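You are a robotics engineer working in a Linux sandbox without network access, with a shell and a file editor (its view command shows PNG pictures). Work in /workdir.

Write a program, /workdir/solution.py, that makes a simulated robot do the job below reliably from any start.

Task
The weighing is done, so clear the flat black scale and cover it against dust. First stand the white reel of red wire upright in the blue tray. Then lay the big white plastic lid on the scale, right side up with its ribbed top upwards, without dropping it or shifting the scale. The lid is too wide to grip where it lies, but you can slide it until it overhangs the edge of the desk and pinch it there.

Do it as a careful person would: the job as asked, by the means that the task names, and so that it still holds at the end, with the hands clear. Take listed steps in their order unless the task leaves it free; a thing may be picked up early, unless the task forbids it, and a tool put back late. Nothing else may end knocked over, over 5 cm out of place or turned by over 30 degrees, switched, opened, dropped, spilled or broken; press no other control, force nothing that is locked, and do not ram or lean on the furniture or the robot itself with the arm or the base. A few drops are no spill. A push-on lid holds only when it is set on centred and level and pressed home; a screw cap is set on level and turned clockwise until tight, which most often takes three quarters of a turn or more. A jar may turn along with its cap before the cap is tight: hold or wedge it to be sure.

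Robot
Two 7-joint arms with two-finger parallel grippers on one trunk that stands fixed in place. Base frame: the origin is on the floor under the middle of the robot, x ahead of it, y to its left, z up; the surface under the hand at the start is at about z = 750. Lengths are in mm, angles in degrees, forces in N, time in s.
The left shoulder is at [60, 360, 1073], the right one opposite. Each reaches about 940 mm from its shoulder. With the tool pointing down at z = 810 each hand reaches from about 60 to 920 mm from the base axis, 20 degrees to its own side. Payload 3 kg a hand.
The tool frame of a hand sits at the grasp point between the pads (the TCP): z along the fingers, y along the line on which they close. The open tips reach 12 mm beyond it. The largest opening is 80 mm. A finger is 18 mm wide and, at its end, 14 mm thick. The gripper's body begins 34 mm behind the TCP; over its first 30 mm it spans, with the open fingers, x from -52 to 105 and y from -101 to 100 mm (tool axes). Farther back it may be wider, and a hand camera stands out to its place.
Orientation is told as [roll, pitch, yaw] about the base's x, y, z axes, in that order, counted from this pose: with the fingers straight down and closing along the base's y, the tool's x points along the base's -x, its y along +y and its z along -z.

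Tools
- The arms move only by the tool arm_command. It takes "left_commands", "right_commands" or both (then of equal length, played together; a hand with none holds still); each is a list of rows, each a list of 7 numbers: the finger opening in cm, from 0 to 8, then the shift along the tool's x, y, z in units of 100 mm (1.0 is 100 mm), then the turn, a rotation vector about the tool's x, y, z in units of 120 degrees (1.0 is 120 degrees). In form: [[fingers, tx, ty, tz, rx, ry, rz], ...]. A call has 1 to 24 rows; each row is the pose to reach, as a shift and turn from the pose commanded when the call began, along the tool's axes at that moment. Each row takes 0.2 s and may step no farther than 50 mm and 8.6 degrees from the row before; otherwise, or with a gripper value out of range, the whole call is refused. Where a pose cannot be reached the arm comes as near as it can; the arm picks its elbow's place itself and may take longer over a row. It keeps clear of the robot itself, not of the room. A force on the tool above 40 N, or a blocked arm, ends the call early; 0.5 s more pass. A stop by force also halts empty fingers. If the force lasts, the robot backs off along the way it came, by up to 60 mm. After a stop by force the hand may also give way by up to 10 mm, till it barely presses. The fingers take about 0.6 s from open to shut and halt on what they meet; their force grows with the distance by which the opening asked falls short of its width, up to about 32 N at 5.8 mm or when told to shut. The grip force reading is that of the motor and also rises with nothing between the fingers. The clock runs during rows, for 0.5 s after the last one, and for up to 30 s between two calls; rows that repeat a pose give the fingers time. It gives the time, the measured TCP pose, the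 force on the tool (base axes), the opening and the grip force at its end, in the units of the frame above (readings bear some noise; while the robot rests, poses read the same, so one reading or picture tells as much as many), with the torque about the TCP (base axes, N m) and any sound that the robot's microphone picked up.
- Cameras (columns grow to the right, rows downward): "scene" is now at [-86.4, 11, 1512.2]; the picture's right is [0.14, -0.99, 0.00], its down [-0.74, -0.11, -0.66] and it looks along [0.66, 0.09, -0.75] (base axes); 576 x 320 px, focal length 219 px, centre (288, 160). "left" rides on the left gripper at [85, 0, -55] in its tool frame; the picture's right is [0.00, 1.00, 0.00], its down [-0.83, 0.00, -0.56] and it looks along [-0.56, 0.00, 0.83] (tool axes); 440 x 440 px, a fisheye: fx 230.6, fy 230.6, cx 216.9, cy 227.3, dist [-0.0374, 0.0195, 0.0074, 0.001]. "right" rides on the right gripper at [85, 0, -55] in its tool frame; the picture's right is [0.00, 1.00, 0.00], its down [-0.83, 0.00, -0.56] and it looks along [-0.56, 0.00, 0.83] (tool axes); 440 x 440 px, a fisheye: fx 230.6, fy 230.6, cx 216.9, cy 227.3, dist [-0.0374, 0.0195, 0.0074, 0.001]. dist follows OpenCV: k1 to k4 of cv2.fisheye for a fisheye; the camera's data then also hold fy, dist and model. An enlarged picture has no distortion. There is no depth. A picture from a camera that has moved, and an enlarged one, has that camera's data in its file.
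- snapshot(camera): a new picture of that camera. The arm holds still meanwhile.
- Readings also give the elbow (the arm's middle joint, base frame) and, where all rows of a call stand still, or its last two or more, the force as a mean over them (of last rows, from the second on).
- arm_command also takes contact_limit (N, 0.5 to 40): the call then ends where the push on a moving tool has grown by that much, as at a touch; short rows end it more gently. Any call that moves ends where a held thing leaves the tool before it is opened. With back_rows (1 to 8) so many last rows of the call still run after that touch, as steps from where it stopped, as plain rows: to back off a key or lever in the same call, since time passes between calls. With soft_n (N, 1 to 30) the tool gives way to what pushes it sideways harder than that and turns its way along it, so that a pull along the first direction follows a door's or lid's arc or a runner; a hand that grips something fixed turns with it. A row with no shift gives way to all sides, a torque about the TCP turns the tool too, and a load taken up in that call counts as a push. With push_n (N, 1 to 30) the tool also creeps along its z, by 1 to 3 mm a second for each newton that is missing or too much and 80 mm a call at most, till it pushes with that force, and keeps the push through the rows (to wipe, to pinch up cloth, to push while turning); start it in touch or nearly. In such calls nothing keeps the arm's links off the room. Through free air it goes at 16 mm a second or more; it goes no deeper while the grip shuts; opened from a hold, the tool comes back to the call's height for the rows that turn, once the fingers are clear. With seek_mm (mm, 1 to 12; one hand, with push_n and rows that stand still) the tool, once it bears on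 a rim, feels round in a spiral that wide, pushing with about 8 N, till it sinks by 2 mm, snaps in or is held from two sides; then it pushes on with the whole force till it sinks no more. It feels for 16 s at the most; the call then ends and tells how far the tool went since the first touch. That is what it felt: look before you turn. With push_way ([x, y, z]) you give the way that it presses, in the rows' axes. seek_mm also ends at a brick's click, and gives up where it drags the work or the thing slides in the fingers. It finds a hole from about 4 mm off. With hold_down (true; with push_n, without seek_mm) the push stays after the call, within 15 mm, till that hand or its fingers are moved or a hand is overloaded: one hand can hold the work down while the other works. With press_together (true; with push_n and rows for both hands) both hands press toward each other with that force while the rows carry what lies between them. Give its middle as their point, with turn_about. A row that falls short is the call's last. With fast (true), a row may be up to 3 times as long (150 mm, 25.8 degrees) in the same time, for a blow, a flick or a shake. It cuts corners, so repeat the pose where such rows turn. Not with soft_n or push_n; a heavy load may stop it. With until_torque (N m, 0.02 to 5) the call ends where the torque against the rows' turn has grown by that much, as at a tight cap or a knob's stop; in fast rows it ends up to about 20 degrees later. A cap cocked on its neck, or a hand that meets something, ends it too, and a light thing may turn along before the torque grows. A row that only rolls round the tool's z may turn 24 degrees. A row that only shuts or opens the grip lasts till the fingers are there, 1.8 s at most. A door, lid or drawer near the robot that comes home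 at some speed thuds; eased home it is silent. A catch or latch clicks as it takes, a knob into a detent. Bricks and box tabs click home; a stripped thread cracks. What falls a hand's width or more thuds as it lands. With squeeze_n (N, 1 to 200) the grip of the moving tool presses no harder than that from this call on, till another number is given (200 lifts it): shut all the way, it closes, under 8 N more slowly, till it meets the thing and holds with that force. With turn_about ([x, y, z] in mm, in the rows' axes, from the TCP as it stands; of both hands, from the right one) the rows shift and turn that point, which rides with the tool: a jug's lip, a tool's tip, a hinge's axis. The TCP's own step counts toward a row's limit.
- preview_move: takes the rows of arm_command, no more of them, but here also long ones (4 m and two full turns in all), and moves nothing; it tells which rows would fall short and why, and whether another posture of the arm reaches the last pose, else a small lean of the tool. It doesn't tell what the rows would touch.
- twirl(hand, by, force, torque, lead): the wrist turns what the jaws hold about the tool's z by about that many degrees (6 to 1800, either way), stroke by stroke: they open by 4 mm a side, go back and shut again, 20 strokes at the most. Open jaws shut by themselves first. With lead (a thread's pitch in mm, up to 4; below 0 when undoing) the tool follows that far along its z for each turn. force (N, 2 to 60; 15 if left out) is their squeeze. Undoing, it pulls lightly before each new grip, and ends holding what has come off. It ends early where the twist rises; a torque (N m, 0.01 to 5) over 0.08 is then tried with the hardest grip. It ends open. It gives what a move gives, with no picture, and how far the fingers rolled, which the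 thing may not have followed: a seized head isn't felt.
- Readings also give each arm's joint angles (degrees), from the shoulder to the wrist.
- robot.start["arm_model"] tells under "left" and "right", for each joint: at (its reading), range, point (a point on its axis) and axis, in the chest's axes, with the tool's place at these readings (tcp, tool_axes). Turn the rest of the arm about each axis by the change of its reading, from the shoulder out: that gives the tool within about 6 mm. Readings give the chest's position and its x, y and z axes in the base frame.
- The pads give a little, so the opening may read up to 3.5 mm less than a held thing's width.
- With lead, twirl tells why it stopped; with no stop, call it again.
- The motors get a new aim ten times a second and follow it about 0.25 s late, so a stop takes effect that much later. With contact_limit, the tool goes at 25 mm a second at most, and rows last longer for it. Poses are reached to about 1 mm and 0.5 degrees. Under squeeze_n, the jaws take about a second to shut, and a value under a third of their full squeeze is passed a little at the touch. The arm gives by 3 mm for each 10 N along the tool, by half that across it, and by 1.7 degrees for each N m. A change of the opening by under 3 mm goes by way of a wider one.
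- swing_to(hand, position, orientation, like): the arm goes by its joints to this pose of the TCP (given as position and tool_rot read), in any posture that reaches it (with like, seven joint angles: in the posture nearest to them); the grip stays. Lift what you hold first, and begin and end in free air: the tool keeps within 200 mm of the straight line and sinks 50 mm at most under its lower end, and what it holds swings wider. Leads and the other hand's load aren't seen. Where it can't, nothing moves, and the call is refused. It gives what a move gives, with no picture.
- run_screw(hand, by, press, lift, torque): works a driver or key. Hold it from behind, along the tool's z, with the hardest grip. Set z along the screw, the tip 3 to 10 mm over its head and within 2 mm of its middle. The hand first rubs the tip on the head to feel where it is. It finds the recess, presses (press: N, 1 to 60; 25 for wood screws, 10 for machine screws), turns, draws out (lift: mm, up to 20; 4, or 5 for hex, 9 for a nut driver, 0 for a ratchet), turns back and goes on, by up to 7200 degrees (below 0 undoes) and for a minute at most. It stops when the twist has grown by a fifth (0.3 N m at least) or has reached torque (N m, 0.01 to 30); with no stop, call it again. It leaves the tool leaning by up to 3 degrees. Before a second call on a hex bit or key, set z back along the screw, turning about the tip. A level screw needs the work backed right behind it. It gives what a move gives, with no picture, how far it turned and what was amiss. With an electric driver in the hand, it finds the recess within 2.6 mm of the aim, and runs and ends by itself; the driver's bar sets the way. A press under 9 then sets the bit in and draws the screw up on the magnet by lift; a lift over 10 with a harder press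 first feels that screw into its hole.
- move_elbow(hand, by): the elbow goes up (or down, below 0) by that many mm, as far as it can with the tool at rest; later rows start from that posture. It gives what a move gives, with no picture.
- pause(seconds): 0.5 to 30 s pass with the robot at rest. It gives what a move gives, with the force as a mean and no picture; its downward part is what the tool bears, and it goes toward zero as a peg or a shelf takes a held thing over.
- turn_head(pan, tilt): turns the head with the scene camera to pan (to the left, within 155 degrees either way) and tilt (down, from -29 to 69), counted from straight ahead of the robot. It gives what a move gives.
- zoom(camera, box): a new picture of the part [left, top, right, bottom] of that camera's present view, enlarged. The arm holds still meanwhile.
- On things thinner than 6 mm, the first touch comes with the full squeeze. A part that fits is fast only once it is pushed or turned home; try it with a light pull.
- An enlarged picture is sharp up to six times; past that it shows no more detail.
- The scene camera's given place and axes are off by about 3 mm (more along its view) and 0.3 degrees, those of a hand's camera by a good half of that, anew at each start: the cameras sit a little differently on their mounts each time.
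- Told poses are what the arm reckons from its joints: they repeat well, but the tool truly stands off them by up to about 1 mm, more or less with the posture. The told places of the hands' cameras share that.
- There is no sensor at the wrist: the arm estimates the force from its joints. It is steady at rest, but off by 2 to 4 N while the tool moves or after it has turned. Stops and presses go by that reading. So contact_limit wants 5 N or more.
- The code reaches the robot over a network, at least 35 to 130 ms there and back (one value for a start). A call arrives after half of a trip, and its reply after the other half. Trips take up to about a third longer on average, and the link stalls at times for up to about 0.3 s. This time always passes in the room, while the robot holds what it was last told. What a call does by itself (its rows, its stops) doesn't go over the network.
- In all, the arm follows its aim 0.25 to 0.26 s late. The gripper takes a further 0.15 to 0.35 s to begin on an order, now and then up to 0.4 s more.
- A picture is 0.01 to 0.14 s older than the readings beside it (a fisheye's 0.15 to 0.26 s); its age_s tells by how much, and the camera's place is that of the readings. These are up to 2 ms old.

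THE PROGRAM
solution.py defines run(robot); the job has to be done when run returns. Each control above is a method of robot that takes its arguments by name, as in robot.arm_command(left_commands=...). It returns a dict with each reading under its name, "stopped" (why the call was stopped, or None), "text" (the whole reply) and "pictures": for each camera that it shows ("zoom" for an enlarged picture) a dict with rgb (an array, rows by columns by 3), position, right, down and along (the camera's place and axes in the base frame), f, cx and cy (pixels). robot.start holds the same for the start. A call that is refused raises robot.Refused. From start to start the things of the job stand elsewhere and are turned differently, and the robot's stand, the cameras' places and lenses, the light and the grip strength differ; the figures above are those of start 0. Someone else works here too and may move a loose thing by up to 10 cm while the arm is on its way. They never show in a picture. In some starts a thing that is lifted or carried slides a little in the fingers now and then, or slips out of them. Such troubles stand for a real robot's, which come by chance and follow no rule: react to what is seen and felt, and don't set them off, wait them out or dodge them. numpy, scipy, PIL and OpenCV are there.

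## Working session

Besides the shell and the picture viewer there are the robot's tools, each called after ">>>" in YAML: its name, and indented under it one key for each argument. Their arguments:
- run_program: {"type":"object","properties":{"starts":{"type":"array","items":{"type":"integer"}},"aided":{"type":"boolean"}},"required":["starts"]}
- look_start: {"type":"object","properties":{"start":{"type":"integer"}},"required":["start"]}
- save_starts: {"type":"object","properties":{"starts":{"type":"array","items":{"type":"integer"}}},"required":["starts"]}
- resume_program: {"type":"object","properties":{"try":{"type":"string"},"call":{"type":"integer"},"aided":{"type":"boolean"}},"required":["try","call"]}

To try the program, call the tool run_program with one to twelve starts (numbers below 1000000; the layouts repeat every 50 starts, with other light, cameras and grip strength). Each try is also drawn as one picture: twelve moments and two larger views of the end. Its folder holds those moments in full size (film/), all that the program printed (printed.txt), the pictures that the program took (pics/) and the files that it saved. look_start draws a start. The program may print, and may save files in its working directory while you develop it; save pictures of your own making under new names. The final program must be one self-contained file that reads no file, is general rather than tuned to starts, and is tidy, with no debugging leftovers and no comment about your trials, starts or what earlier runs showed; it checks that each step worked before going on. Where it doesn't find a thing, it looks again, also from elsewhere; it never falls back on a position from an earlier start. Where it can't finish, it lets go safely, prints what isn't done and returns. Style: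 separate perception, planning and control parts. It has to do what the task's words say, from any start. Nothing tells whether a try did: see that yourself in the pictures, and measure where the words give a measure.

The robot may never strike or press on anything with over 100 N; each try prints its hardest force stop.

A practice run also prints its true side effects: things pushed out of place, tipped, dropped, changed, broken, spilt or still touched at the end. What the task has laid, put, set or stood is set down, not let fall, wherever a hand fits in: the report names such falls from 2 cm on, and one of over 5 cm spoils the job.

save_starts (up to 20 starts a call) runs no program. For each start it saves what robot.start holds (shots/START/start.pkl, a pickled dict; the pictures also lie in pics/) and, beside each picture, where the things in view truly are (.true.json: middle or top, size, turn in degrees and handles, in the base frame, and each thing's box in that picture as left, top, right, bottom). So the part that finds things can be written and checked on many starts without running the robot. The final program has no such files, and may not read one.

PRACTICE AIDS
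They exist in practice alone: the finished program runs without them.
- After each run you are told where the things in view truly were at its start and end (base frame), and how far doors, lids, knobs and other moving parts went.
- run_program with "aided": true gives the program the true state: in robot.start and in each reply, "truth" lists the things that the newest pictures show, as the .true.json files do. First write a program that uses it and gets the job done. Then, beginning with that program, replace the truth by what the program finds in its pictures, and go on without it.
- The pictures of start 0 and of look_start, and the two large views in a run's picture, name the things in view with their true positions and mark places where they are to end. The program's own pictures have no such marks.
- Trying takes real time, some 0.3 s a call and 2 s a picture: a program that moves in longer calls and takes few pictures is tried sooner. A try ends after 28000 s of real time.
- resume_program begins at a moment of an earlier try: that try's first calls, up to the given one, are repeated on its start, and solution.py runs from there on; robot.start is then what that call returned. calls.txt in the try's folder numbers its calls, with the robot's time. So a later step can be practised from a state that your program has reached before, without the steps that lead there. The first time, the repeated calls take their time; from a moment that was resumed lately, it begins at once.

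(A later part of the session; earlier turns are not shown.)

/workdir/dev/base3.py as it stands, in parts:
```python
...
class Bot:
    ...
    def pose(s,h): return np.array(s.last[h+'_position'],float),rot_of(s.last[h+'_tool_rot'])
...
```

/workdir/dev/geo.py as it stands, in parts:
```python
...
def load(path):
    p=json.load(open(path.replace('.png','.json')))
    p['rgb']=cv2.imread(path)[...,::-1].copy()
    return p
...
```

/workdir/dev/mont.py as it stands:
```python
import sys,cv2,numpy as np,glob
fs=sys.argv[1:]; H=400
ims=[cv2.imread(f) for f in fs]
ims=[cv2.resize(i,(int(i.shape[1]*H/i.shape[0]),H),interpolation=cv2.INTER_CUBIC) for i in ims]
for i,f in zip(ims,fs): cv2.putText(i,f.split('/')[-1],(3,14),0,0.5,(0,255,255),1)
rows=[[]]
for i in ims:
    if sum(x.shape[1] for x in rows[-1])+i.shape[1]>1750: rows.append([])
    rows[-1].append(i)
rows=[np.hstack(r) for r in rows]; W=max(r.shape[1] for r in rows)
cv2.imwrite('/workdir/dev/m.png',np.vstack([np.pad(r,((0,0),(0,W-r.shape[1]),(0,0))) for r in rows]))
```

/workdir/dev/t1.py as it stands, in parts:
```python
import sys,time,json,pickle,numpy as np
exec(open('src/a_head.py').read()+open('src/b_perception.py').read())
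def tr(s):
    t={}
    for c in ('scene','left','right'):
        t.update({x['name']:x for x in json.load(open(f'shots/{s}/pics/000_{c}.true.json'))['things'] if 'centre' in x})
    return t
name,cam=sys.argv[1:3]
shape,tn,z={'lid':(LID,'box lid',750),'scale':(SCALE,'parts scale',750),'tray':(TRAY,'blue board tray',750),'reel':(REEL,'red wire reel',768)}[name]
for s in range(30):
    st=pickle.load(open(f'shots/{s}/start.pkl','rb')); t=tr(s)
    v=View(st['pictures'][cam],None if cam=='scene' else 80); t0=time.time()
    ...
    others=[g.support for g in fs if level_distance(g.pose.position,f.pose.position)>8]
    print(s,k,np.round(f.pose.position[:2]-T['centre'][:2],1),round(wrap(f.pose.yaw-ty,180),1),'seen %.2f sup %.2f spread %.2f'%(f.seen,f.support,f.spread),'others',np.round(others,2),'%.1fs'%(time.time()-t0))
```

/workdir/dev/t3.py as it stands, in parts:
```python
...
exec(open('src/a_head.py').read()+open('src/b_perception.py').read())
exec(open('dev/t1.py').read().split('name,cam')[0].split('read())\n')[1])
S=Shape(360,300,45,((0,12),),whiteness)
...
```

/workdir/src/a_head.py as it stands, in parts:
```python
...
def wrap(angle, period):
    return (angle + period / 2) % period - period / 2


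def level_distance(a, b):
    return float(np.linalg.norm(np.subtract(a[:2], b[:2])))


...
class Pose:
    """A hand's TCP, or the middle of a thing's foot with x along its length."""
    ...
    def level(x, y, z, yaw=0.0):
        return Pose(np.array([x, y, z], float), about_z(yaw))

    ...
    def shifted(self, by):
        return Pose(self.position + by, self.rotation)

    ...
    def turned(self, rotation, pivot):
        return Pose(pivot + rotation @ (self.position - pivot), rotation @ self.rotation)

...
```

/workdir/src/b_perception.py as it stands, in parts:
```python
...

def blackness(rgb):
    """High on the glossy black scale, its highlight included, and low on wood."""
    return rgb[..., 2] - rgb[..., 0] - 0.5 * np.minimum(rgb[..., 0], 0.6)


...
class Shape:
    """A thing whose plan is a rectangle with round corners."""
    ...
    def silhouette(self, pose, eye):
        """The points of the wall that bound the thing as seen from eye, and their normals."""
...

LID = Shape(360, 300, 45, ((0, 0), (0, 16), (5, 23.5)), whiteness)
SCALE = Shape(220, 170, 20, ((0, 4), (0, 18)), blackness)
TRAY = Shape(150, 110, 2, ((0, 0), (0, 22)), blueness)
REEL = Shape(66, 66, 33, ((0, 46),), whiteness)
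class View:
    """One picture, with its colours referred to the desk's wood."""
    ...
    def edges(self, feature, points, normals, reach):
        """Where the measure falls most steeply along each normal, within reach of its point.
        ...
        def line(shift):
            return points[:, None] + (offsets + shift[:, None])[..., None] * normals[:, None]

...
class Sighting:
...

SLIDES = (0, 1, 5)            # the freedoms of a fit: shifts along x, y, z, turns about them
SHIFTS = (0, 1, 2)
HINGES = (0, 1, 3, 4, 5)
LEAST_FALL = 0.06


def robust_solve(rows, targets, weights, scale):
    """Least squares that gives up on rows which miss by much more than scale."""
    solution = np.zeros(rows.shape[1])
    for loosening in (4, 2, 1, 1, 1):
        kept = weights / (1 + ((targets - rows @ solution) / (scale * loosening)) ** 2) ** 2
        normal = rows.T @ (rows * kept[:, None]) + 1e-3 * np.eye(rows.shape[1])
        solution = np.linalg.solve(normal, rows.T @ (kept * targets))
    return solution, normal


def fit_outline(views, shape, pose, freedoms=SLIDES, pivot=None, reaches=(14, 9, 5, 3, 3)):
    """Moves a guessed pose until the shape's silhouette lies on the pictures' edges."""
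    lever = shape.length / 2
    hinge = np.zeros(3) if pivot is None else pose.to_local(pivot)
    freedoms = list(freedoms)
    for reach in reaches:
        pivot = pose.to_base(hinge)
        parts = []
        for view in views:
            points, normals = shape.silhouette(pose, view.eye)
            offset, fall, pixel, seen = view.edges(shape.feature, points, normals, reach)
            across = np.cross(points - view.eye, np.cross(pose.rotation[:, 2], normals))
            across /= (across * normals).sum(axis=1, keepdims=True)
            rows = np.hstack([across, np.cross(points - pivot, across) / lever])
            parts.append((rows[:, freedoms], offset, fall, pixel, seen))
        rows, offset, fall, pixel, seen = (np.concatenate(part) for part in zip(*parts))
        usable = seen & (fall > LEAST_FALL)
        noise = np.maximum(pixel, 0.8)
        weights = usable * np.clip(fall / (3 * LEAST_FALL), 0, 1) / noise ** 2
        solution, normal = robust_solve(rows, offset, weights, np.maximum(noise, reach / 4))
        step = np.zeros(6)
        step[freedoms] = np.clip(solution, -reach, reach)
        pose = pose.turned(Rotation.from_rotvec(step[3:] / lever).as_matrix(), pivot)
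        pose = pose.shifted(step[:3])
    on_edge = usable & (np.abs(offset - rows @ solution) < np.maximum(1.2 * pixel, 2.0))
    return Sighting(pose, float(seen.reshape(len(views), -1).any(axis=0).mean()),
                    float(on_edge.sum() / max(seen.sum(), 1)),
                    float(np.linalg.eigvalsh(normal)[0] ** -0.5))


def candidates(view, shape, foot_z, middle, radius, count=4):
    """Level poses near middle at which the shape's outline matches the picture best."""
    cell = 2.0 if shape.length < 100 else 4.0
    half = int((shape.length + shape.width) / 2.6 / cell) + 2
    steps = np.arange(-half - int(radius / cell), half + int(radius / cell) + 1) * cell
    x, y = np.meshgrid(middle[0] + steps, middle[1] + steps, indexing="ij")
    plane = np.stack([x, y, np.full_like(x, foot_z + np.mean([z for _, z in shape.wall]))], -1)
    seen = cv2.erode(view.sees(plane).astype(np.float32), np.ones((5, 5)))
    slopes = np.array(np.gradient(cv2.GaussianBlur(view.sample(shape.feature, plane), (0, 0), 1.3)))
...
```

View /workdir/dev/m.png

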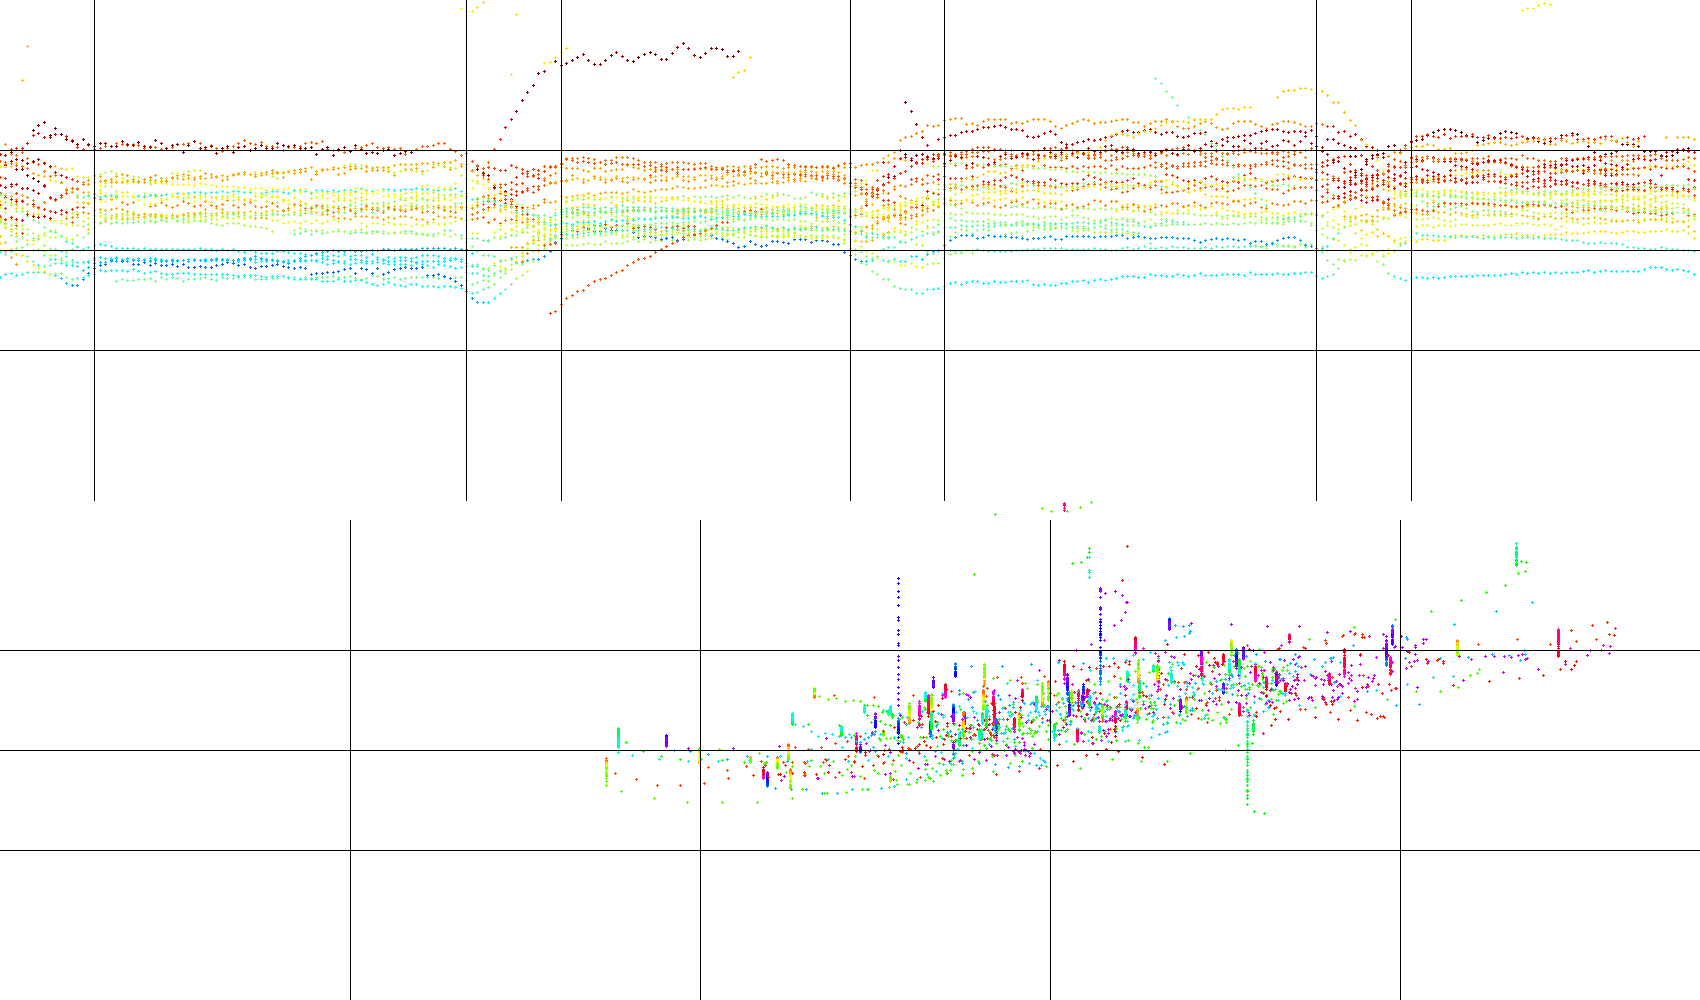

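```bash
cd /workdir; cat > dev/t4.py <<'EOF'
import sys,time,json,pickle,numpy as np
exec(open('src/a_head.py').read()+open('src/b_perception.py').read())
exec(open('dev/t1.py').read().split('name,cam')[0].split('read())\n')[1])
S=Shape(360,300,51,((0,2),(0,22)),whiteness)
im=np.full((1000,1700,3),255,np.uint8)
D=[];E=[]
for s in range(30):
    st=pickle.load(open(f'shots/{s}/start.pkl','rb')); T=tr(s)['box lid']
    v=View(st['pictures']['right'],80); P=Pose.level(*T['centre'][:2],750,T['yaw'])
    f0=fit_outline([v],S,P,(0,1,5))
    f=fit_outline([v],S,P,(0,1,2,5))
    print(s,np.round(f0.pose.position-P.position,1),'%.2f'%f0.support,np.round(f.pose.position-P.position,1),round(wrap(f.pose.yaw-P.yaw,180),1),'seen %.2f sup %.2f'%(f.seen,f.support))
    if f.seen<0.85: continue
    E.append(np.r_[f0.pose.position-P.position,f.pose.position-P.position])
    pts,n=S.silhouette(f.pose,v.eye)
    off,fall,px,seen=v.edges(whiteness,pts,n,8)
    tan=((pts-v.eye)*n).sum(1)/(v.eye[2]-pts[:,2])
    for i in np.where(seen&(fall>0.2))[0]: D.append((s,i,tan[i],off[i]))
print(np.mean(E,0),np.std(E,0))
D=np.array(D); N=len(pts)
for s,i,t,o in D:
    c=tuple(int(x) for x in cv2.applyColorMap(np.uint8([[np.clip((t+.5)/1.6,0,1)*255]]),cv2.COLORMAP_JET)[0,0])
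    cv2.circle(im,(int(i/N*1700),int(250-o*40)),1,c,-1)
    c=tuple(int(x) for x in cv2.applyColorMap(np.uint8([[i/N*255]]),cv2.COLORMAP_HSV)[0,0])
    cv2.circle(im,(int(700+t*700),int(750-o*40)),1,c,-1)
for y in (250,750):
    for k in (-2,0,2): cv2.line(im,(0,y+k*40),(1700,y+k*40),(0,0,0),1)
for t in (-.5,0,.5,1): cv2.line(im,(int(700+t*700),520),(int(700+t*700),1000),(0,0,0),1)
cv2.imwrite('dev/m.png',cv2.resize(im,None,fx=.7,fy=.7,interpolation=cv2.INTER_AREA))
EOF
python dev/t4.py
```

```text
0 [ 1.1 -1.4  0. ] 1.00 [ 1.1 -1.4 -0.1] 0.1 seen 0.85 sup 1.00
1 [ 2.  -4.4  0. ] 0.73 [ 5.2 -1.5 -6.8] -0.1 seen 0.66 sup 1.00
2 [2.  1.8 0. ] 0.52 [ 1.7  0.6 -3.9] 0.1 seen 1.00 sup 1.00
3 [ 3.5 -2.   0. ] 1.00 [ 3.7 -1.9 -1.3] -0.2 seen 1.00 sup 1.00
4 [0.5 0.2 0. ] 1.00 [ 0.8  0.2 -0.9] -0.4 seen 0.60 sup 1.00
5 [-0.5  0.6  0. ] 1.00 [ 0.1  0.8 -1.3] 0.0 seen 0.67 sup 1.00
6 [-1.4  1.6  0. ] 1.00 [-1.   1.6 -0.9] 0.1 seen 0.66 sup 1.00
7 [-0.4 -0.8  0. ] 1.00 [ 0.  -0.8 -1.6] 0.4 seen 0.94 sup 1.00
8 [ 0.6 -0.3  0. ] 1.00 [ 0.3 -0.2  0.9] 0.4 seen 1.00 sup 0.98
9 [ 5.7 -1.4  0. ] 1.00 [ 5.7 -1.4  0.2] -0.0 seen 1.00 sup 1.00
10 [-2.7  2.2  0. ] 0.99 [-2.9  2.2  1.1] 0.2 seen 0.87 sup 0.99
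11 [1.4 0.8 0. ] 1.00 [ 1.7  0.9 -1.6] 0.4 seen 0.91 sup 1.00
12 [2.8 1.6 0. ] 1.00 [ 3.2  1.6 -1.7] 0.2 seen 0.97 sup 1.00
13 [3.1 0.3 0. ] 0.84 [3.4 0.7 2.7] -0.4 seen 0.90 sup 1.00
14 [1.7 0.9 0. ] 1.00 [1.6 0.9 0.2] 0.0 seen 1.00 sup 1.00
15 [ 0.1 -0.8  0. ] 0.65 [ 2.3 -0.3 -3.1] -0.2 seen 0.83 sup 1.00
16 [1.5 1.8 0. ] 1.00 [ 1.6  1.8 -1. ] -0.2 seen 1.00 sup 1.00
17 [-1.6  2.7  0. ] 0.83 [-0.1  2.3 -2.2] 0.5 seen 0.72 sup 1.00
18 [1.6 3.1 0. ] 0.79 [ 1.4  3.5 -2.9] 0.1 seen 1.00 sup 1.00
19 [ 3.5 -2.5  0. ] 0.99 [ 3.5 -2.5  0. ] -0.2 seen 1.00 sup 0.99
20 [ 3.9 -0.4  0. ] 0.93 [ 3.7 -0.9 -2.8] 0.4 seen 1.00 sup 1.00
21 [-1.8 -0.6  0. ] 0.65 [-0.1  0.8 -3.6] 0.3 seen 0.98 sup 0.95
22 [4.1 1.3 0. ] 0.57 [ 4.8  1.8 -1.5] 0.4 seen 1.00 sup 0.57
23 [-0.1  0.2  0. ] 0.84 [ 1.   0.5 -2.1] 0.1 seen 0.97 sup 0.93
24 [-3.4 -1.4  0. ] 1.00 [-3.5 -1.1  2.1] -0.1 seen 1.00 sup 1.00
25 [1.4 0.1 0. ] 0.98 [ 1.8  0.1 -1.1] -0.5 seen 0.86 sup 0.99
26 [-0.1 -2.5  0. ] 1.00 [-0.1 -2.5 -0.1] 0.2 seen 0.93 sup 1.00
27 [-1.9 -0.9  0. ] 0.63 [-1.3 -1.9  3.2] -0.3 seen 0.98 sup 1.00
28 [ 0.5 -0.3  0. ] 1.00 [ 0.6 -0.3 -0.6] -0.4 seen 0.97 sup 1.00
29 [-1.5  0.3  0. ] 1.00 [-1.7  0.3  1.3] -0.3 seen 1.00 sup 1.00
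[ 1.10725837  0.06924952  0.          1.30963005  0.09375914 -0.61020288] [2.31063711 1.46002481 0.         2.28903208 1.5303675  1.87646382]
```

View /workdir/dev/m.png

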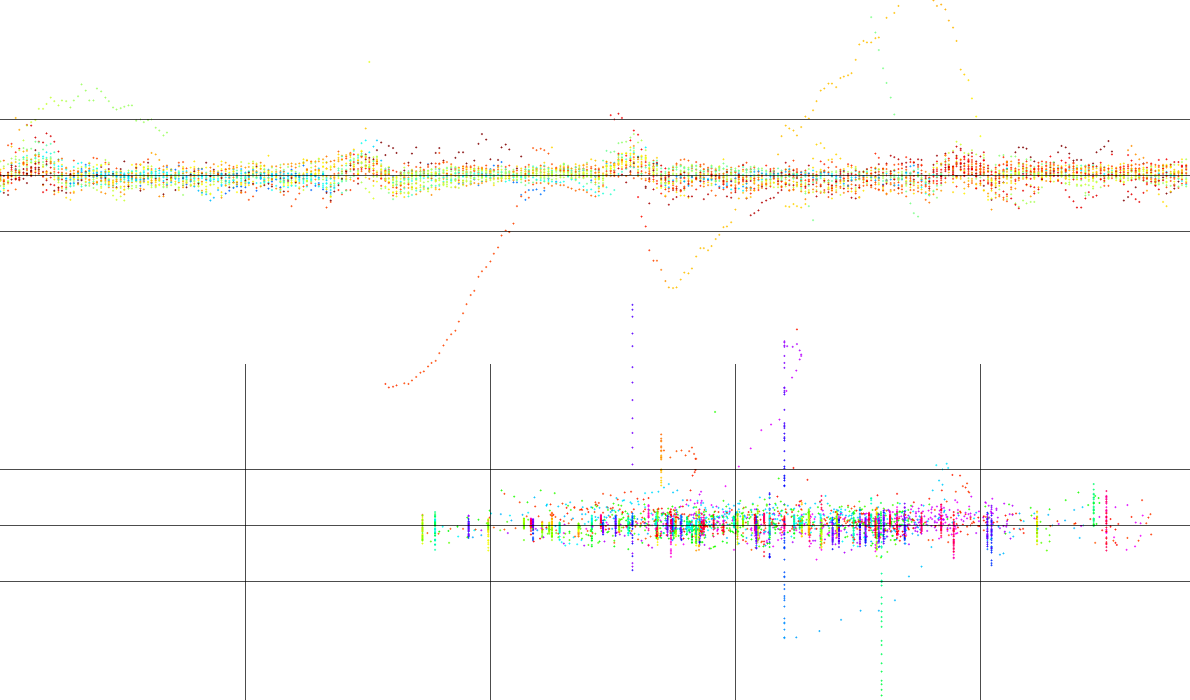

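```bash
cd /workdir; python - <<'EOF'
import json
for s in range(30):
    t={x['name']:x for x in json.load(open(f'shots/{s}/pics/000_right.true.json'))['things'] if 'centre' in x}
    L=t['box lid']
    if L['tilt'] or L['foot_top_z']!=[750.0,773.0]: print(s,L)
EOF
python dev/mont.py shots/22/pics/000_right.png shots/22/pics/000_scene.png shots/22/pics/000_left.png shots/18/pics/000_right.png shots/23/pics/000_right.png shots/4/pics/000_right.png shots/8/pics/000_right.png
```

```text
22 {'name': 'box lid', 'centre': [508.0, -289.0, 761.0], 'size': [360.0, 300.0, 24.0], 'yaw': 89.0, 'tilt': 5, 'foot_top_z': [730.0, 791.0], 'box': [26, 18, 320, 220]}
```

View /workdir/dev/m.png

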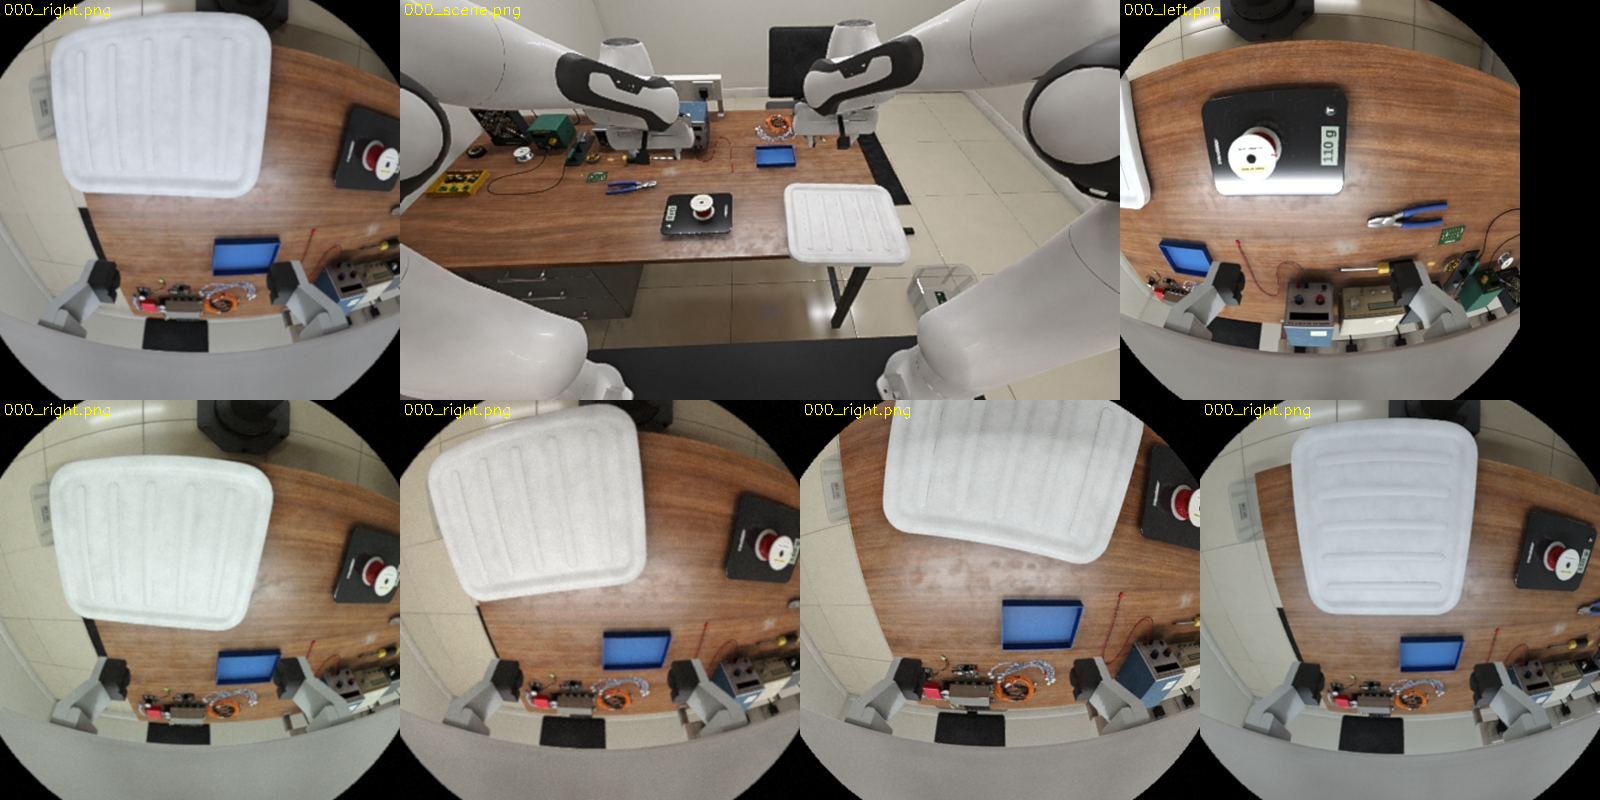

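```bash
cd /workdir; python - <<'EOF'
import re
s=open('src/b_perception.py').read()
s=s.replace('''def blackness(rgb):
    """High on the glossy black scale, its highlight included, and low on wood."""
    return rgb[..., 2] - rgb[..., 0] - 0.5 * np.minimum(rgb[..., 0], 0.6)
''','''def greyness(rgb):
    """High on the glossy black scale, in its highlight too; low on wood, in shadow too."""
    return 2 * (rgb[..., 2] - rgb[..., 0]) / (rgb[..., 2] + rgb[..., 0] + 0.1)
''')
s=s.replace('LID = Shape(360, 300, 45, ((0, 0), (0, 16), (5, 23.5)), whiteness)','LID = Shape(360, 300, 50, ((0, 2), (0, 22)), whiteness)')
s=s.replace('((0, 4), (0, 18)), blackness','((0, 4), (0, 18)), greyness')
s=s.replace('''SLIDES = (0, 1, 5)            # the freedoms of a fit: shifts along x, y, z, turns about them
SHIFTS = (0, 1, 2)
HINGES = (0, 1, 3, 4, 5)
''','''# How readily a fit shifts a thing along x, y and z, and turns it about them.
LEVEL = (30, 30, 1, 0, 0, 30)
UPRIGHT = (30, 30, 10, 0, 0, 0)
LOOSE = (30, 30, 10, 10, 10, 30)
''')
a=s.index('def robust_solve'); b=s.index('def candidates')
s=s[:a]+'''def robust_solve(rows, targets, weights, scale):
    """Damped least squares that gives up on rows which miss by much more than scale."""
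    solution = np.zeros(rows.shape[1])
    for loosening in (4, 2, 1, 1, 1):
        kept = weights / (1 + ((targets - rows @ solution) / (scale * loosening)) ** 2) ** 2
        normal = rows.T @ (rows * kept[:, None]) + np.eye(rows.shape[1])
        solution = np.linalg.solve(normal, rows.T @ (kept * targets))
    return solution, np.linalg.inv(normal)


def fit_outline(views, shape, pose, slack=LEVEL, reaches=(14, 10, 7, 5, 3, 3)):
    """Moves a guessed pose until the shape's silhouette lies on the pictures' edges."""
    lever, slack = shape.length / 2, np.array(slack, float)
    for reach in reaches:
        parts = []
        for view in views:
            points, normals = shape.silhouette(pose, view.eye)
            across = np.cross(points - view.eye, np.cross(pose.rotation[:, 2], normals))
            across /= (across * normals).sum(axis=1, keepdims=True)
            rows = np.hstack([across, np.cross(points - pose.position, across) / lever]) * slack
            parts.append((rows, *view.edges(shape.feature, points, normals, reach)))
        rows, offset, fall, pixel, seen = (np.concatenate(part) for part in zip(*parts))
        usable = seen & (fall > LEAST_FALL)
        noise = np.maximum(pixel, 0.8)
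        weights = usable * np.clip(fall / (3 * LEAST_FALL), 0, 1) / noise ** 2
        solution, variance = robust_solve(rows, offset, weights, np.maximum(noise, reach / 4))
        step = np.clip(solution * slack, -2 * reach, 2 * reach)
        turn = Rotation.from_rotvec(step[3:] / lever).as_matrix()
        pose = pose.turned(turn, pose.position).shifted(step[:3])
    on_edge = usable & (np.abs(offset - rows @ solution) < np.maximum(1.2 * pixel, 2.0))
    return Sighting(pose, float(seen.reshape(len(views), -1).any(axis=0).mean()),
                    float(on_edge.sum() / max(seen.sum(), 1)),
                    float((np.sqrt(np.diag(variance)) * slack)[[0, 1, 5]].max()))


'''+s[b:]
open('src/b_perception.py','w').write(s)
EOF
cat > dev/t1.py <<'EOF'
import sys,time,json,pickle,numpy as np
exec(open('src/a_head.py').read()+open('src/b_perception.py').read())
def tr(s):
    t={}
    for c in ('scene','left','right'):
        t.update({x['name']:x for x in json.load(open(f'shots/{s}/pics/000_{c}.true.json'))['things'] if 'centre' in x})
    return t
name,cam=sys.argv[1:3]
shape,tn,z,sl={'lid':(LID,'box lid',750,LOOSE),'scale':(SCALE,'parts scale',750,LEVEL),'tray':(TRAY,'blue board tray',750,LEVEL),'reel':(REEL,'red wire reel',768,(30,30,1,0,0,0))}[name]
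E=[]
for s in range(30):
    st=pickle.load(open(f'shots/{s}/start.pkl','rb')); t=tr(s)
    v=View(st['pictures'][cam],None if cam=='scene' else 80); t0=time.time()
    mid=t['parts scale']['centre'] if name=='reel' else (650,0)
    cs=candidates(v,shape,z,mid,200 if name=='reel' else 480)
    fs=[fit_outline([v],shape,c,sl) for c in cs]
    k=int(np.argmax([f.support*f.seen for f in fs])); f=fs[k]
    T=t[tn]; ty=T['yaw']+(90 if name=='scale' else 0)
    others=[g.support for g in fs if level_distance(g.pose.position,f.pose.position)>8]
    e=f.pose.position-[*T['centre'][:2],z]; E.append(e)
    print(s,k,np.round(e,1),round(wrap(f.pose.yaw-ty,180),1),'tilt %.1f seen %.2f sup %.2f spr %.2f'%(f.pose.tilt,f.seen,f.support,f.spread),np.round(others,2))
E=np.array(E); E=E[np.abs(E).max(1)<20]; print(len(E),E.mean(0),E.std(0))
EOF
python dev/t1.py lid right; python dev/t1.py scale left
```

```text
0 0 [ 1.  -1.6 -0.5] 0.1 tilt 0.2 seen 0.85 sup 1.00 spr 0.32 [0.48 0.38 0.69]
1 0 [ 5.5 -0.9 -6.9] -0.2 tilt 0.5 seen 0.66 sup 1.00 spr 0.78 [0.24 0.89 0.4 ]
2 0 [ 1.8  0.4 -4. ] 0.2 tilt 0.2 seen 1.00 sup 1.00 spr 0.34 [0.53 0.48 0.51]
3 0 [ 3.7 -1.4 -1.7] -0.3 tilt 0.5 seen 1.00 sup 1.00 spr 0.33 [0.46 0.43]
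4 0 [ 1.   1.3 -0.9] -0.6 tilt 0.6 seen 0.60 sup 1.00 spr 1.25 [0.21 0.41 0.95]
5 0 [ 0.4  1.7 -1.4] -0.1 tilt 0.7 seen 0.67 sup 1.00 spr 0.70 [0.25 0.71 0.26]
6 0 [-0.8  1.4 -0.9] 0.2 tilt 0.3 seen 0.66 sup 1.00 spr 0.42 [0.29 0.79 0.5 ]
7 0 [ 0.1 -0.7 -1.8] 0.4 tilt 0.1 seen 0.94 sup 1.00 spr 0.34 [0.42 0.44 0.44]
8 0 [ 0.5 -0.3  0.8] 0.4 tilt 0.1 seen 1.00 sup 0.99 spr 0.32 [0.66 0.42 0.62]
9 0 [ 5.6 -1.4  0.1] -0.0 tilt 0.1 seen 1.00 sup 1.00 spr 0.27 [0.52 0.51 0.68]
10 0 [-2.6  1.6  1. ] 0.3 tilt 0.5 seen 0.88 sup 0.99 spr 0.42 [0.56 0.43 0.35]
11 0 [ 1.8  0.5 -2.2] 0.5 tilt 0.4 seen 0.91 sup 1.00 spr 0.34 [0.44 0.39 0.35]
12 0 [ 3.3  1.4 -1.7] 0.3 tilt 0.2 seen 0.97 sup 1.00 spr 0.37 [0.55 0.51]
13 0 [3.3 0.6 2.3] -0.4 tilt 0.3 seen 0.90 sup 1.00 spr 0.29 [0.57 0.56]
14 0 [ 1.6  1.1 -0.1] 0.0 tilt 0.2 seen 1.00 sup 1.00 spr 0.35 [0.53 0.5  0.47]
15 0 [ 2.1 -0.3 -3.3] -0.2 tilt 0.1 seen 0.83 sup 1.00 spr 0.39 [0.51 0.51 0.81]
16 0 [ 1.7  1.7 -1. ] -0.2 tilt 0.2 seen 1.00 sup 1.00 spr 0.34 [0.47 0.48 0.35]
17 0 [-0.3  1.6 -2.4] 0.6 tilt 0.5 seen 0.72 sup 1.00 spr 0.38 [0.36 0.79]
18 0 [ 1.5  3.2 -2.8] 0.2 tilt 0.3 seen 1.00 sup 1.00 spr 0.30 [0.49 0.62 0.54]
19 0 [ 3.3 -2.5 -0.1] -0.2 tilt 0.2 seen 1.00 sup 0.99 spr 0.35 [0.47 0.46 0.57]
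20 0 [ 3.8 -1.  -2.9] 0.4 tilt 0.1 seen 1.00 sup 1.00 spr 0.35 [0.51 0.52]
21 0 [ 0.   0.4 -3.6] 0.4 tilt 0.3 seen 0.98 sup 0.95 spr 0.31 [0.43 0.36]
22 3 [ 4.2 -1.   0.1] -0.5 tilt 4.7 seen 1.00 sup 1.00 spr 0.30 [0.48 0.39]
23 0 [ 1.2  0.5 -2.1] 0.1 tilt 0.2 seen 0.97 sup 0.92 spr 0.32 [0.42 0.36 0.63]
24 0 [-3.4 -1.   2.1] -0.1 tilt 0.2 seen 1.00 sup 1.00 spr 0.29 [0.53 0.55 0.42]
25 0 [ 1.9 -0.1 -1.4] -0.4 tilt 0.2 seen 0.86 sup 0.99 spr 0.38 [0.38 0.49 0.45]
26 0 [-0.  -2.4 -0.2] 0.1 tilt 0.1 seen 0.92 sup 1.00 spr 0.32 [0.53 0.51 0.49]
27 0 [-1.3 -2.1  3.2] -0.3 tilt 0.1 seen 0.98 sup 1.00 spr 0.32 [0.45 0.45 0.39]
28 0 [ 0.7 -0.3 -0.7] -0.4 tilt 0.0 seen 0.97 sup 1.00 spr 0.32 [0.53 0.47]
29 0 [-1.4  0.3  1.4] -0.3 tilt 0.3 seen 1.00 sup 1.00 spr 0.29 [0.41 0.43 0.44]
30 [ 1.3397046   0.02393122 -1.05826561] [2.1257619  1.3727812  2.04261879]
0 0 [  2.7  -4.7 -10.6] -0.3 tilt 0.0 seen 1.00 sup 0.91 spr 0.41 [0.53 0.37]
1 0 [-1.8  1.3 -7.5] -0.1 tilt 0.0 seen 1.00 sup 0.70 spr 0.36 [0.45 0.42 0.41]
2 1 [  5.8  -1.  -11.5] 0.1 tilt 0.0 seen 1.00 sup 0.95 spr 0.37 [0.41]
3 3 [ 1.5 -1.9 -7.8] 0.1 tilt 0.0 seen 1.00 sup 0.84 spr 0.44 [0.42]
4 0 [ -2.3   1.  -11.1] 0.5 tilt 0.0 seen 1.00 sup 0.90 spr 0.37 [0.6  0.34 0.35]
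5 0 [ 12.5  -2.8 -13.1] 0.9 tilt 0.0 seen 1.00 sup 0.66 spr 0.52 [0.25]
6 0 [ 0.2 -1.  -7.6] 0.1 tilt 0.0 seen 1.00 sup 0.66 spr 0.51 [0.41 0.38 0.43]
7 0 [  8.6   0.1 -11. ] 0.4 tilt 0.0 seen 1.00 sup 0.88 spr 0.43 [0.53 0.4  0.51]
8 0 [ 1.2 -1.7 -8.6] 0.1 tilt 0.0 seen 1.00 sup 0.93 spr 0.38 [0.42 0.42]
9 1 [ 8.2  3.  -9.9] 0.2 tilt 0.0 seen 1.00 sup 0.93 spr 0.47 [0.47]
10 0 [  1.9  -1.4 -10.1] -0.1 tilt 0.0 seen 1.00 sup 0.88 spr 0.45 [0.36]
11 0 [-0.2 -0.8 -8.8] 0.3 tilt 0.0 seen 1.00 sup 0.99 spr 0.40 [0.37 0.6  0.27]
12 0 [-0.3  0.2 -9.3] -0.1 tilt 0.0 seen 1.00 sup 0.99 spr 0.33 [0.41]
13 0 [ 0.6 -1.2 -9.2] 0.1 tilt 0.0 seen 1.00 sup 0.96 spr 0.35 [0.49]
14 0 [  6.1   0.3 -11.2] 0.2 tilt 0.0 seen 1.00 sup 0.90 spr 0.37 [0.4]
15 0 [  5.7   0.4 -14.9] 0.2 tilt 0.0 seen 1.00 sup 0.89 spr 0.47 [0.29 0.25]
16 0 [ 2.2 -4.3 -5.5] 0.2 tilt 0.0 seen 1.00 sup 0.70 spr 0.38 [0.43 0.41]
17 0 [-0.1  0.4 -7.7] -0.0 tilt 0.0 seen 1.00 sup 0.81 spr 0.36 [0.41 0.42 0.42]
18 0 [  2.2  -2.1 -10.3] 0.2 tilt 0.0 seen 1.00 sup 0.98 spr 0.34 [0.68 0.5  0.34]
19 0 [  2.4  -0.5 -10.4] 0.1 tilt 0.0 seen 1.00 sup 0.93 spr 0.36 [0.41]
20 0 [ 3.2  0.9 -4.8] 0.1 tilt 0.0 seen 1.00 sup 0.91 spr 0.46 [0.63 0.4 ]
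21 1 [ 3.5 -1.3 -8.3] 0.1 tilt 0.0 seen 1.00 sup 0.94 spr 0.42 [0.37]
22 0 [ 2.1 -1.7 -5.8] -0.3 tilt 0.0 seen 1.00 sup 0.66 spr 0.37 [0.39 0.4 ]
23 0 [ 1.3 -1.2 -7.4] -0.0 tilt 0.0 seen 1.00 sup 0.71 spr 0.36 [0.45 0.43 0.49]
24 0 [ 0.5 -1.5 -6.4] -0.2 tilt 0.0 seen 1.00 sup 0.80 spr 0.40 [0.42 0.8  0.69]
25 0 [ 6.5 -3.  -8.4] -0.3 tilt 0.0 seen 1.00 sup 0.66 spr 0.42 [0.41 0.21]
26 0 [ 8.9  0.2 -4.8] 0.4 tilt 0.0 seen 1.00 sup 0.58 spr 0.58 [0.27 0.43]
27 3 [  1.1  -1.2 -10.1] 0.3 tilt 0.0 seen 1.00 sup 0.75 spr 0.46 [0.42]
28 1 [  4.5  -2.8 -10.7] 0.1 tilt 0.0 seen 1.00 sup 0.79 spr 0.48 [0.18]
29 0 [  4.8  -1.4 -13.3] 0.5 tilt 0.0 seen 1.00 sup 0.74 spr 0.56 [0.21 0.25]
30 [ 3.11651322 -0.98306102 -9.20877194] [3.37231398 1.61853347 2.43008872]
```

```bash
cd /workdir; cat > dev/t5.py <<'EOF'
import sys,time,json,pickle,numpy as np
exec(open('src/a_head.py').read()+open('src/b_perception.py').read())
exec(open('dev/t1.py').read().split('name,cam')[0].split('read())\n')[1])
V=[]
for s in range(30):
    st=pickle.load(open(f'shots/{s}/start.pkl','rb')); t=tr(s)
    V.append((View(st['pictures']['left'],80),t['parts scale']['centre']))
def ev(tag,f,inset,slack=LEVEL,reaches=(14,10,7,5,3,3)):
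    S=Shape(220,170,20,((inset,4),(inset,18)),f); E=[];U=[];O=[]
    rng=np.random.default_rng(0)
    for v,c in V:
        g=fit_outline([v],S,Pose.level(c[0]+rng.normal()*3,c[1]+rng.normal()*3,750,90+rng.normal()),slack,reaches)
        E.append(g.pose.position-[c[0],c[1],750]); U.append(g.support); O.append(c[0]-v.eye[0])
    E=np.array(E);U=np.array(U);O=np.array(O); m=O<110
    print(tag,inset,'all',E.mean(0).round(1),E.std(0).round(1),'sup %.2f %.2f'%(U.mean(),U.min()),'| top',m.sum(),E[m].mean(0).round(1),E[m].std(0).round(1),'sup %.2f %.2f'%(U[m].mean(),U[m].min()))
for c,ins in ((0.1,3),(0.3,2.2),(0.6,1.5),(1.5,1)):
    ev('ratio%.1f'%c,lambda r,c=c:(1+c)*2*(r[...,2]-r[...,0])/(r[...,2]+r[...,0]+c),ins)
for c,ins in ((0.1,3),(0.3,2.2)):
    ev('RG ratio%.1f'%c,lambda r,c=c:(1+c)*3*(r[...,1]-r[...,0])/(r[...,1]+r[...,0]+c),ins)
for ins in (1.5,2.5):
    ev('log',lambda r:-0.5*np.log(np.clip(r[...,0],0.08,0.6)),ins)
    ev('log+ratio',lambda r:-0.3*np.log(np.clip(r[...,0],0.08,0.6))+(r[...,2]-r[...,0])/(r[...,2]+r[...,0]+.2),ins)
    ev('clip',lambda r:-2*np.clip(r[...,0],0.0,0.28)+(r[...,2]-r[...,0])/(r[...,2]+r[...,0]+.2),ins)
EOF
python dev/t5.py
```

```text
ratio0.1 3 all [-0.3  0.  -0.6] [2.8 1.4 3.1] sup 0.83 0.65 | top 14 [-1.6  0.2  0.5] [1.6 1.2 1.5] sup 0.77 0.65
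ratio0.3 2.2 all [ 0.6 -0.2 -1.9] [2.7 1.5 3. ] sup 0.86 0.62 | top 14 [-0.9 -0.  -0.2] [1.4 1.2 1.6] sup 0.82 0.62
ratio0.6 1.5 all [ 1.2 -0.3 -2.8] [2.5 1.5 2.9] sup 0.91 0.79 | top 14 [-0.3 -0.2 -0.8] [1.3 1.2 1.8] sup 0.91 0.79
ratio1.5 1 all [-0.5 -0.3 -2.3] [4.5 1.4 2.6] sup 0.88 0.62 | top 14 [-1.9 -0.3 -1.2] [4.1 1.2 2.1] sup 0.88 0.62
RG ratio0.1 3 all [-0.3 -0.  -0.8] [2.7 1.4 2.9] sup 0.82 0.63 | top 14 [-1.5  0.1 -0. ] [1.6 1.2 1.7] sup 0.77 0.63
RG ratio0.3 2.2 all [ 0.6 -0.2 -2. ] [2.6 1.4 2.8] sup 0.85 0.63 | top 14 [-0.8 -0.1 -0.7] [1.5 1.2 1.8] sup 0.82 0.63
log 1.5 all [-7.  -0.1  0.5] [4.8 1.4 3.3] sup 0.67 0.50 | top 14 [-6.6 -0.1 -0.1] [4.2 1.2 1.8] sup 0.71 0.57
log+ratio 1.5 all [-4.4 -0.1 -0.9] [5.7 1.5 2.3] sup 0.71 0.43 | top 14 [-5.7 -0.2 -1. ] [4.5 1.2 1.8] sup 0.73 0.56
clip 1.5 all [-3.1 -0.5 -4.2] [4.8 1.3 1.9] sup 0.62 0.43 | top 14 [-5.1 -0.4 -3.8] [3.4 1.2 2. ] sup 0.67 0.52
log 2.5 all [-7.3  0.4  2.9] [5.1 1.5 1.8] sup 0.67 0.49 | top 14 [-7.2  0.3  2.9] [4.6 1.3 1.7] sup 0.71 0.52
log+ratio 2.5 all [-5.2  0.4  1.8] [5.5 1.5 1.7] sup 0.70 0.42 | top 14 [-6.3  0.2  2.1] [4.9 1.2 1.8] sup 0.73 0.57
clip 2.5 all [-4.2 -0.2 -1.1] [4.8 1.3 2. ] sup 0.62 0.43 | top 14 [-5.8 -0.  -0.7] [3.8 1.2 1.9] sup 0.67 0.52
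```

```bash
cd /workdir; python - <<'EOF'
s=open('src/b_perception.py').read()
s=s.replace("return 2 * (rgb[..., 2] - rgb[..., 0]) / (rgb[..., 2] + rgb[..., 0] + 0.1)","return 3 * (rgb[..., 2] - rgb[..., 0]) / (rgb[..., 2] + rgb[..., 0] + 0.6)")
s=s.replace('((0, 4), (0, 18)), greyness','((1.8, 4), (1.8, 18)), greyness')
open('src/b_perception.py','w').write(s)
EOF
python dev/t1.py tray right; python dev/t1.py reel left;  python dev/t1.py tray scene | tail -12
```

```text
0 0 [ 0.  -0.1  0.2] 0.2 tilt 0.0 seen 0.50 sup 0.99 spr 0.87 [0.37 0.37]
1 0 [ 6.6  0.2 -8. ] -0.0 tilt 0.0 seen 0.87 sup 1.00 spr 0.63 []
0 0 [-3.  -1.   4.7] -90.0 tilt 0.0 seen 1.00 sup 0.72 spr 0.49 [0.38 0.32 0.34]
1 0 [-1.6  1.5  2.3] -90.0 tilt 0.0 seen 1.00 sup 0.97 spr 0.26 []
2 0 [-0.9 -1.2  4.9] -90.0 tilt 0.0 seen 1.00 sup 0.77 spr 0.46 [0.52 0.4  0.41]
3 0 [-1.5 -0.5  3.7] -90.0 tilt 0.0 seen 1.00 sup 0.92 spr 0.36 []
4 0 [-0.8  2.1  2.2] -90.0 tilt 0.0 seen 1.00 sup 1.00 spr 0.26 []
5 0 [-0.5 -0.1  3.7] -90.0 tilt 0.0 seen 1.00 sup 1.00 spr 0.71 [0.4  0.51 0.41]
6 0 [-1.6 -1.7  8. ] -90.0 tilt 0.0 seen 1.00 sup 0.93 spr 0.36 []
7 0 [1.3 0.7 4. ] -90.0 tilt 0.0 seen 1.00 sup 0.61 spr 0.55 [0.43 0.34 0.28]
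8 0 [-0.3 -0.8  1.6] -90.0 tilt 0.0 seen 1.00 sup 0.96 spr 0.30 [0.46]
9 1 [2.8 2.6 0.5] -90.0 tilt 0.0 seen 1.00 sup 0.52 spr 0.55 [0.49 0.45 0.41]
10 1 [20.6 89.3 -0.6] -90.0 tilt 0.0 seen 1.00 sup 0.50 spr 0.79 [0.39 0.49 0.46]
11 0 [-0.3  0.7  6. ] -90.0 tilt 0.0 seen 1.00 sup 0.92 spr 0.29 []
12 1 [-0.6  1.8  3.6] -90.0 tilt 0.0 seen 1.00 sup 0.95 spr 0.26 []
13 0 [-2.7 -0.3  0.4] -90.0 tilt 0.0 seen 1.00 sup 0.66 spr 0.38 [0.36 0.45 0.41]
14 0 [ 0.1 -0.5  1.3] -90.0 tilt 0.0 seen 1.00 sup 0.79 spr 0.51 [0.36 0.51 0.38]
15 2 [-2.2  0.   0.8] -90.0 tilt 0.0 seen 1.00 sup 0.49 spr 0.54 [0.47 0.43 0.46]
16 0 [ 0.3 -1.2  3.6] -90.0 tilt 0.0 seen 1.00 sup 0.98 spr 0.45 [0.41 0.26 0.21]
17 0 [-0.1  1.2  2.7] -90.0 tilt 0.0 seen 1.00 sup 0.96 spr 0.23 []
18 0 [ 4.1 -0.7  1.6] -90.0 tilt 0.0 seen 1.00 sup 0.80 spr 0.35 []
19 0 [-3.5 -2.1  4.1] -90.0 tilt 0.0 seen 1.00 sup 0.73 spr 0.44 [0.38 0.38]
20 0 [-1.3  1.2  2.7] -90.0 tilt 0.0 seen 1.00 sup 0.61 spr 0.49 [0.51 0.35 0.37]
21 1 [-0.9 -1.2  0.2] -90.0 tilt 0.0 seen 1.00 sup 0.65 spr 0.47 [0.3  0.32]
22 0 [0.3 0.1 3.2] -90.0 tilt 0.0 seen 1.00 sup 0.84 spr 0.33 [0.21]
23 0 [ 0.2 -1.4  2.1] -90.0 tilt 0.0 seen 1.00 sup 0.97 spr 0.28 []
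24 0 [-0.5  2.1  4.7] -90.0 tilt 0.0 seen 1.00 sup 0.98 spr 0.44 []
25 0 [0.3 0.7 0.8] -90.0 tilt 0.0 seen 1.00 sup 0.86 spr 0.56 [0.33 0.43]
26 0 [0.6 1.3 3.1] -90.0 tilt 0.0 seen 1.00 sup 0.78 spr 0.71 [0.3  0.48 0.42]
27 0 [-0.2 -0.3  1.9] -90.0 tilt 0.0 seen 1.00 sup 0.93 spr 0.36 []
28 0 [-3.5  0.5  3.7] -90.0 tilt 0.0 seen 1.00 sup 0.82 spr 0.65 [0.28 0.42 0.42]
29 0 [-4.  -1.4  4.2] -90.0 tilt 0.0 seen 1.00 sup 0.79 spr 0.64 [0.35 0.32 0.38]
29 [-0.68408912  0.07378789  2.97610496] [1.74084635 1.25289439 1.76882592]
0 0 [ 1.7  1.7 -0.4] 0.5 tilt 0.0 seen 1.00 sup 0.99 spr 1.61 []
1 0 [8.1 1.4 1. ] 0.4 tilt 0.0 seen 1.00 sup 1.00 spr 1.42 []Traceback (most recent call last):
  File "/workdir/dev/t1.py", line 18, in <module>
    T=t[tn]; ty=T['yaw']+(90 if name=='scale' else 0)
      ~^^^^
KeyError: 'blue board tray'
Traceback (most recent call last):
  File "/workdir/dev/t1.py", line 18, in <module>
    T=t[tn]; ty=T['yaw']+(90 if name=='scale' else 0)
      ~^^^^
KeyError: 'blue board tray'
```

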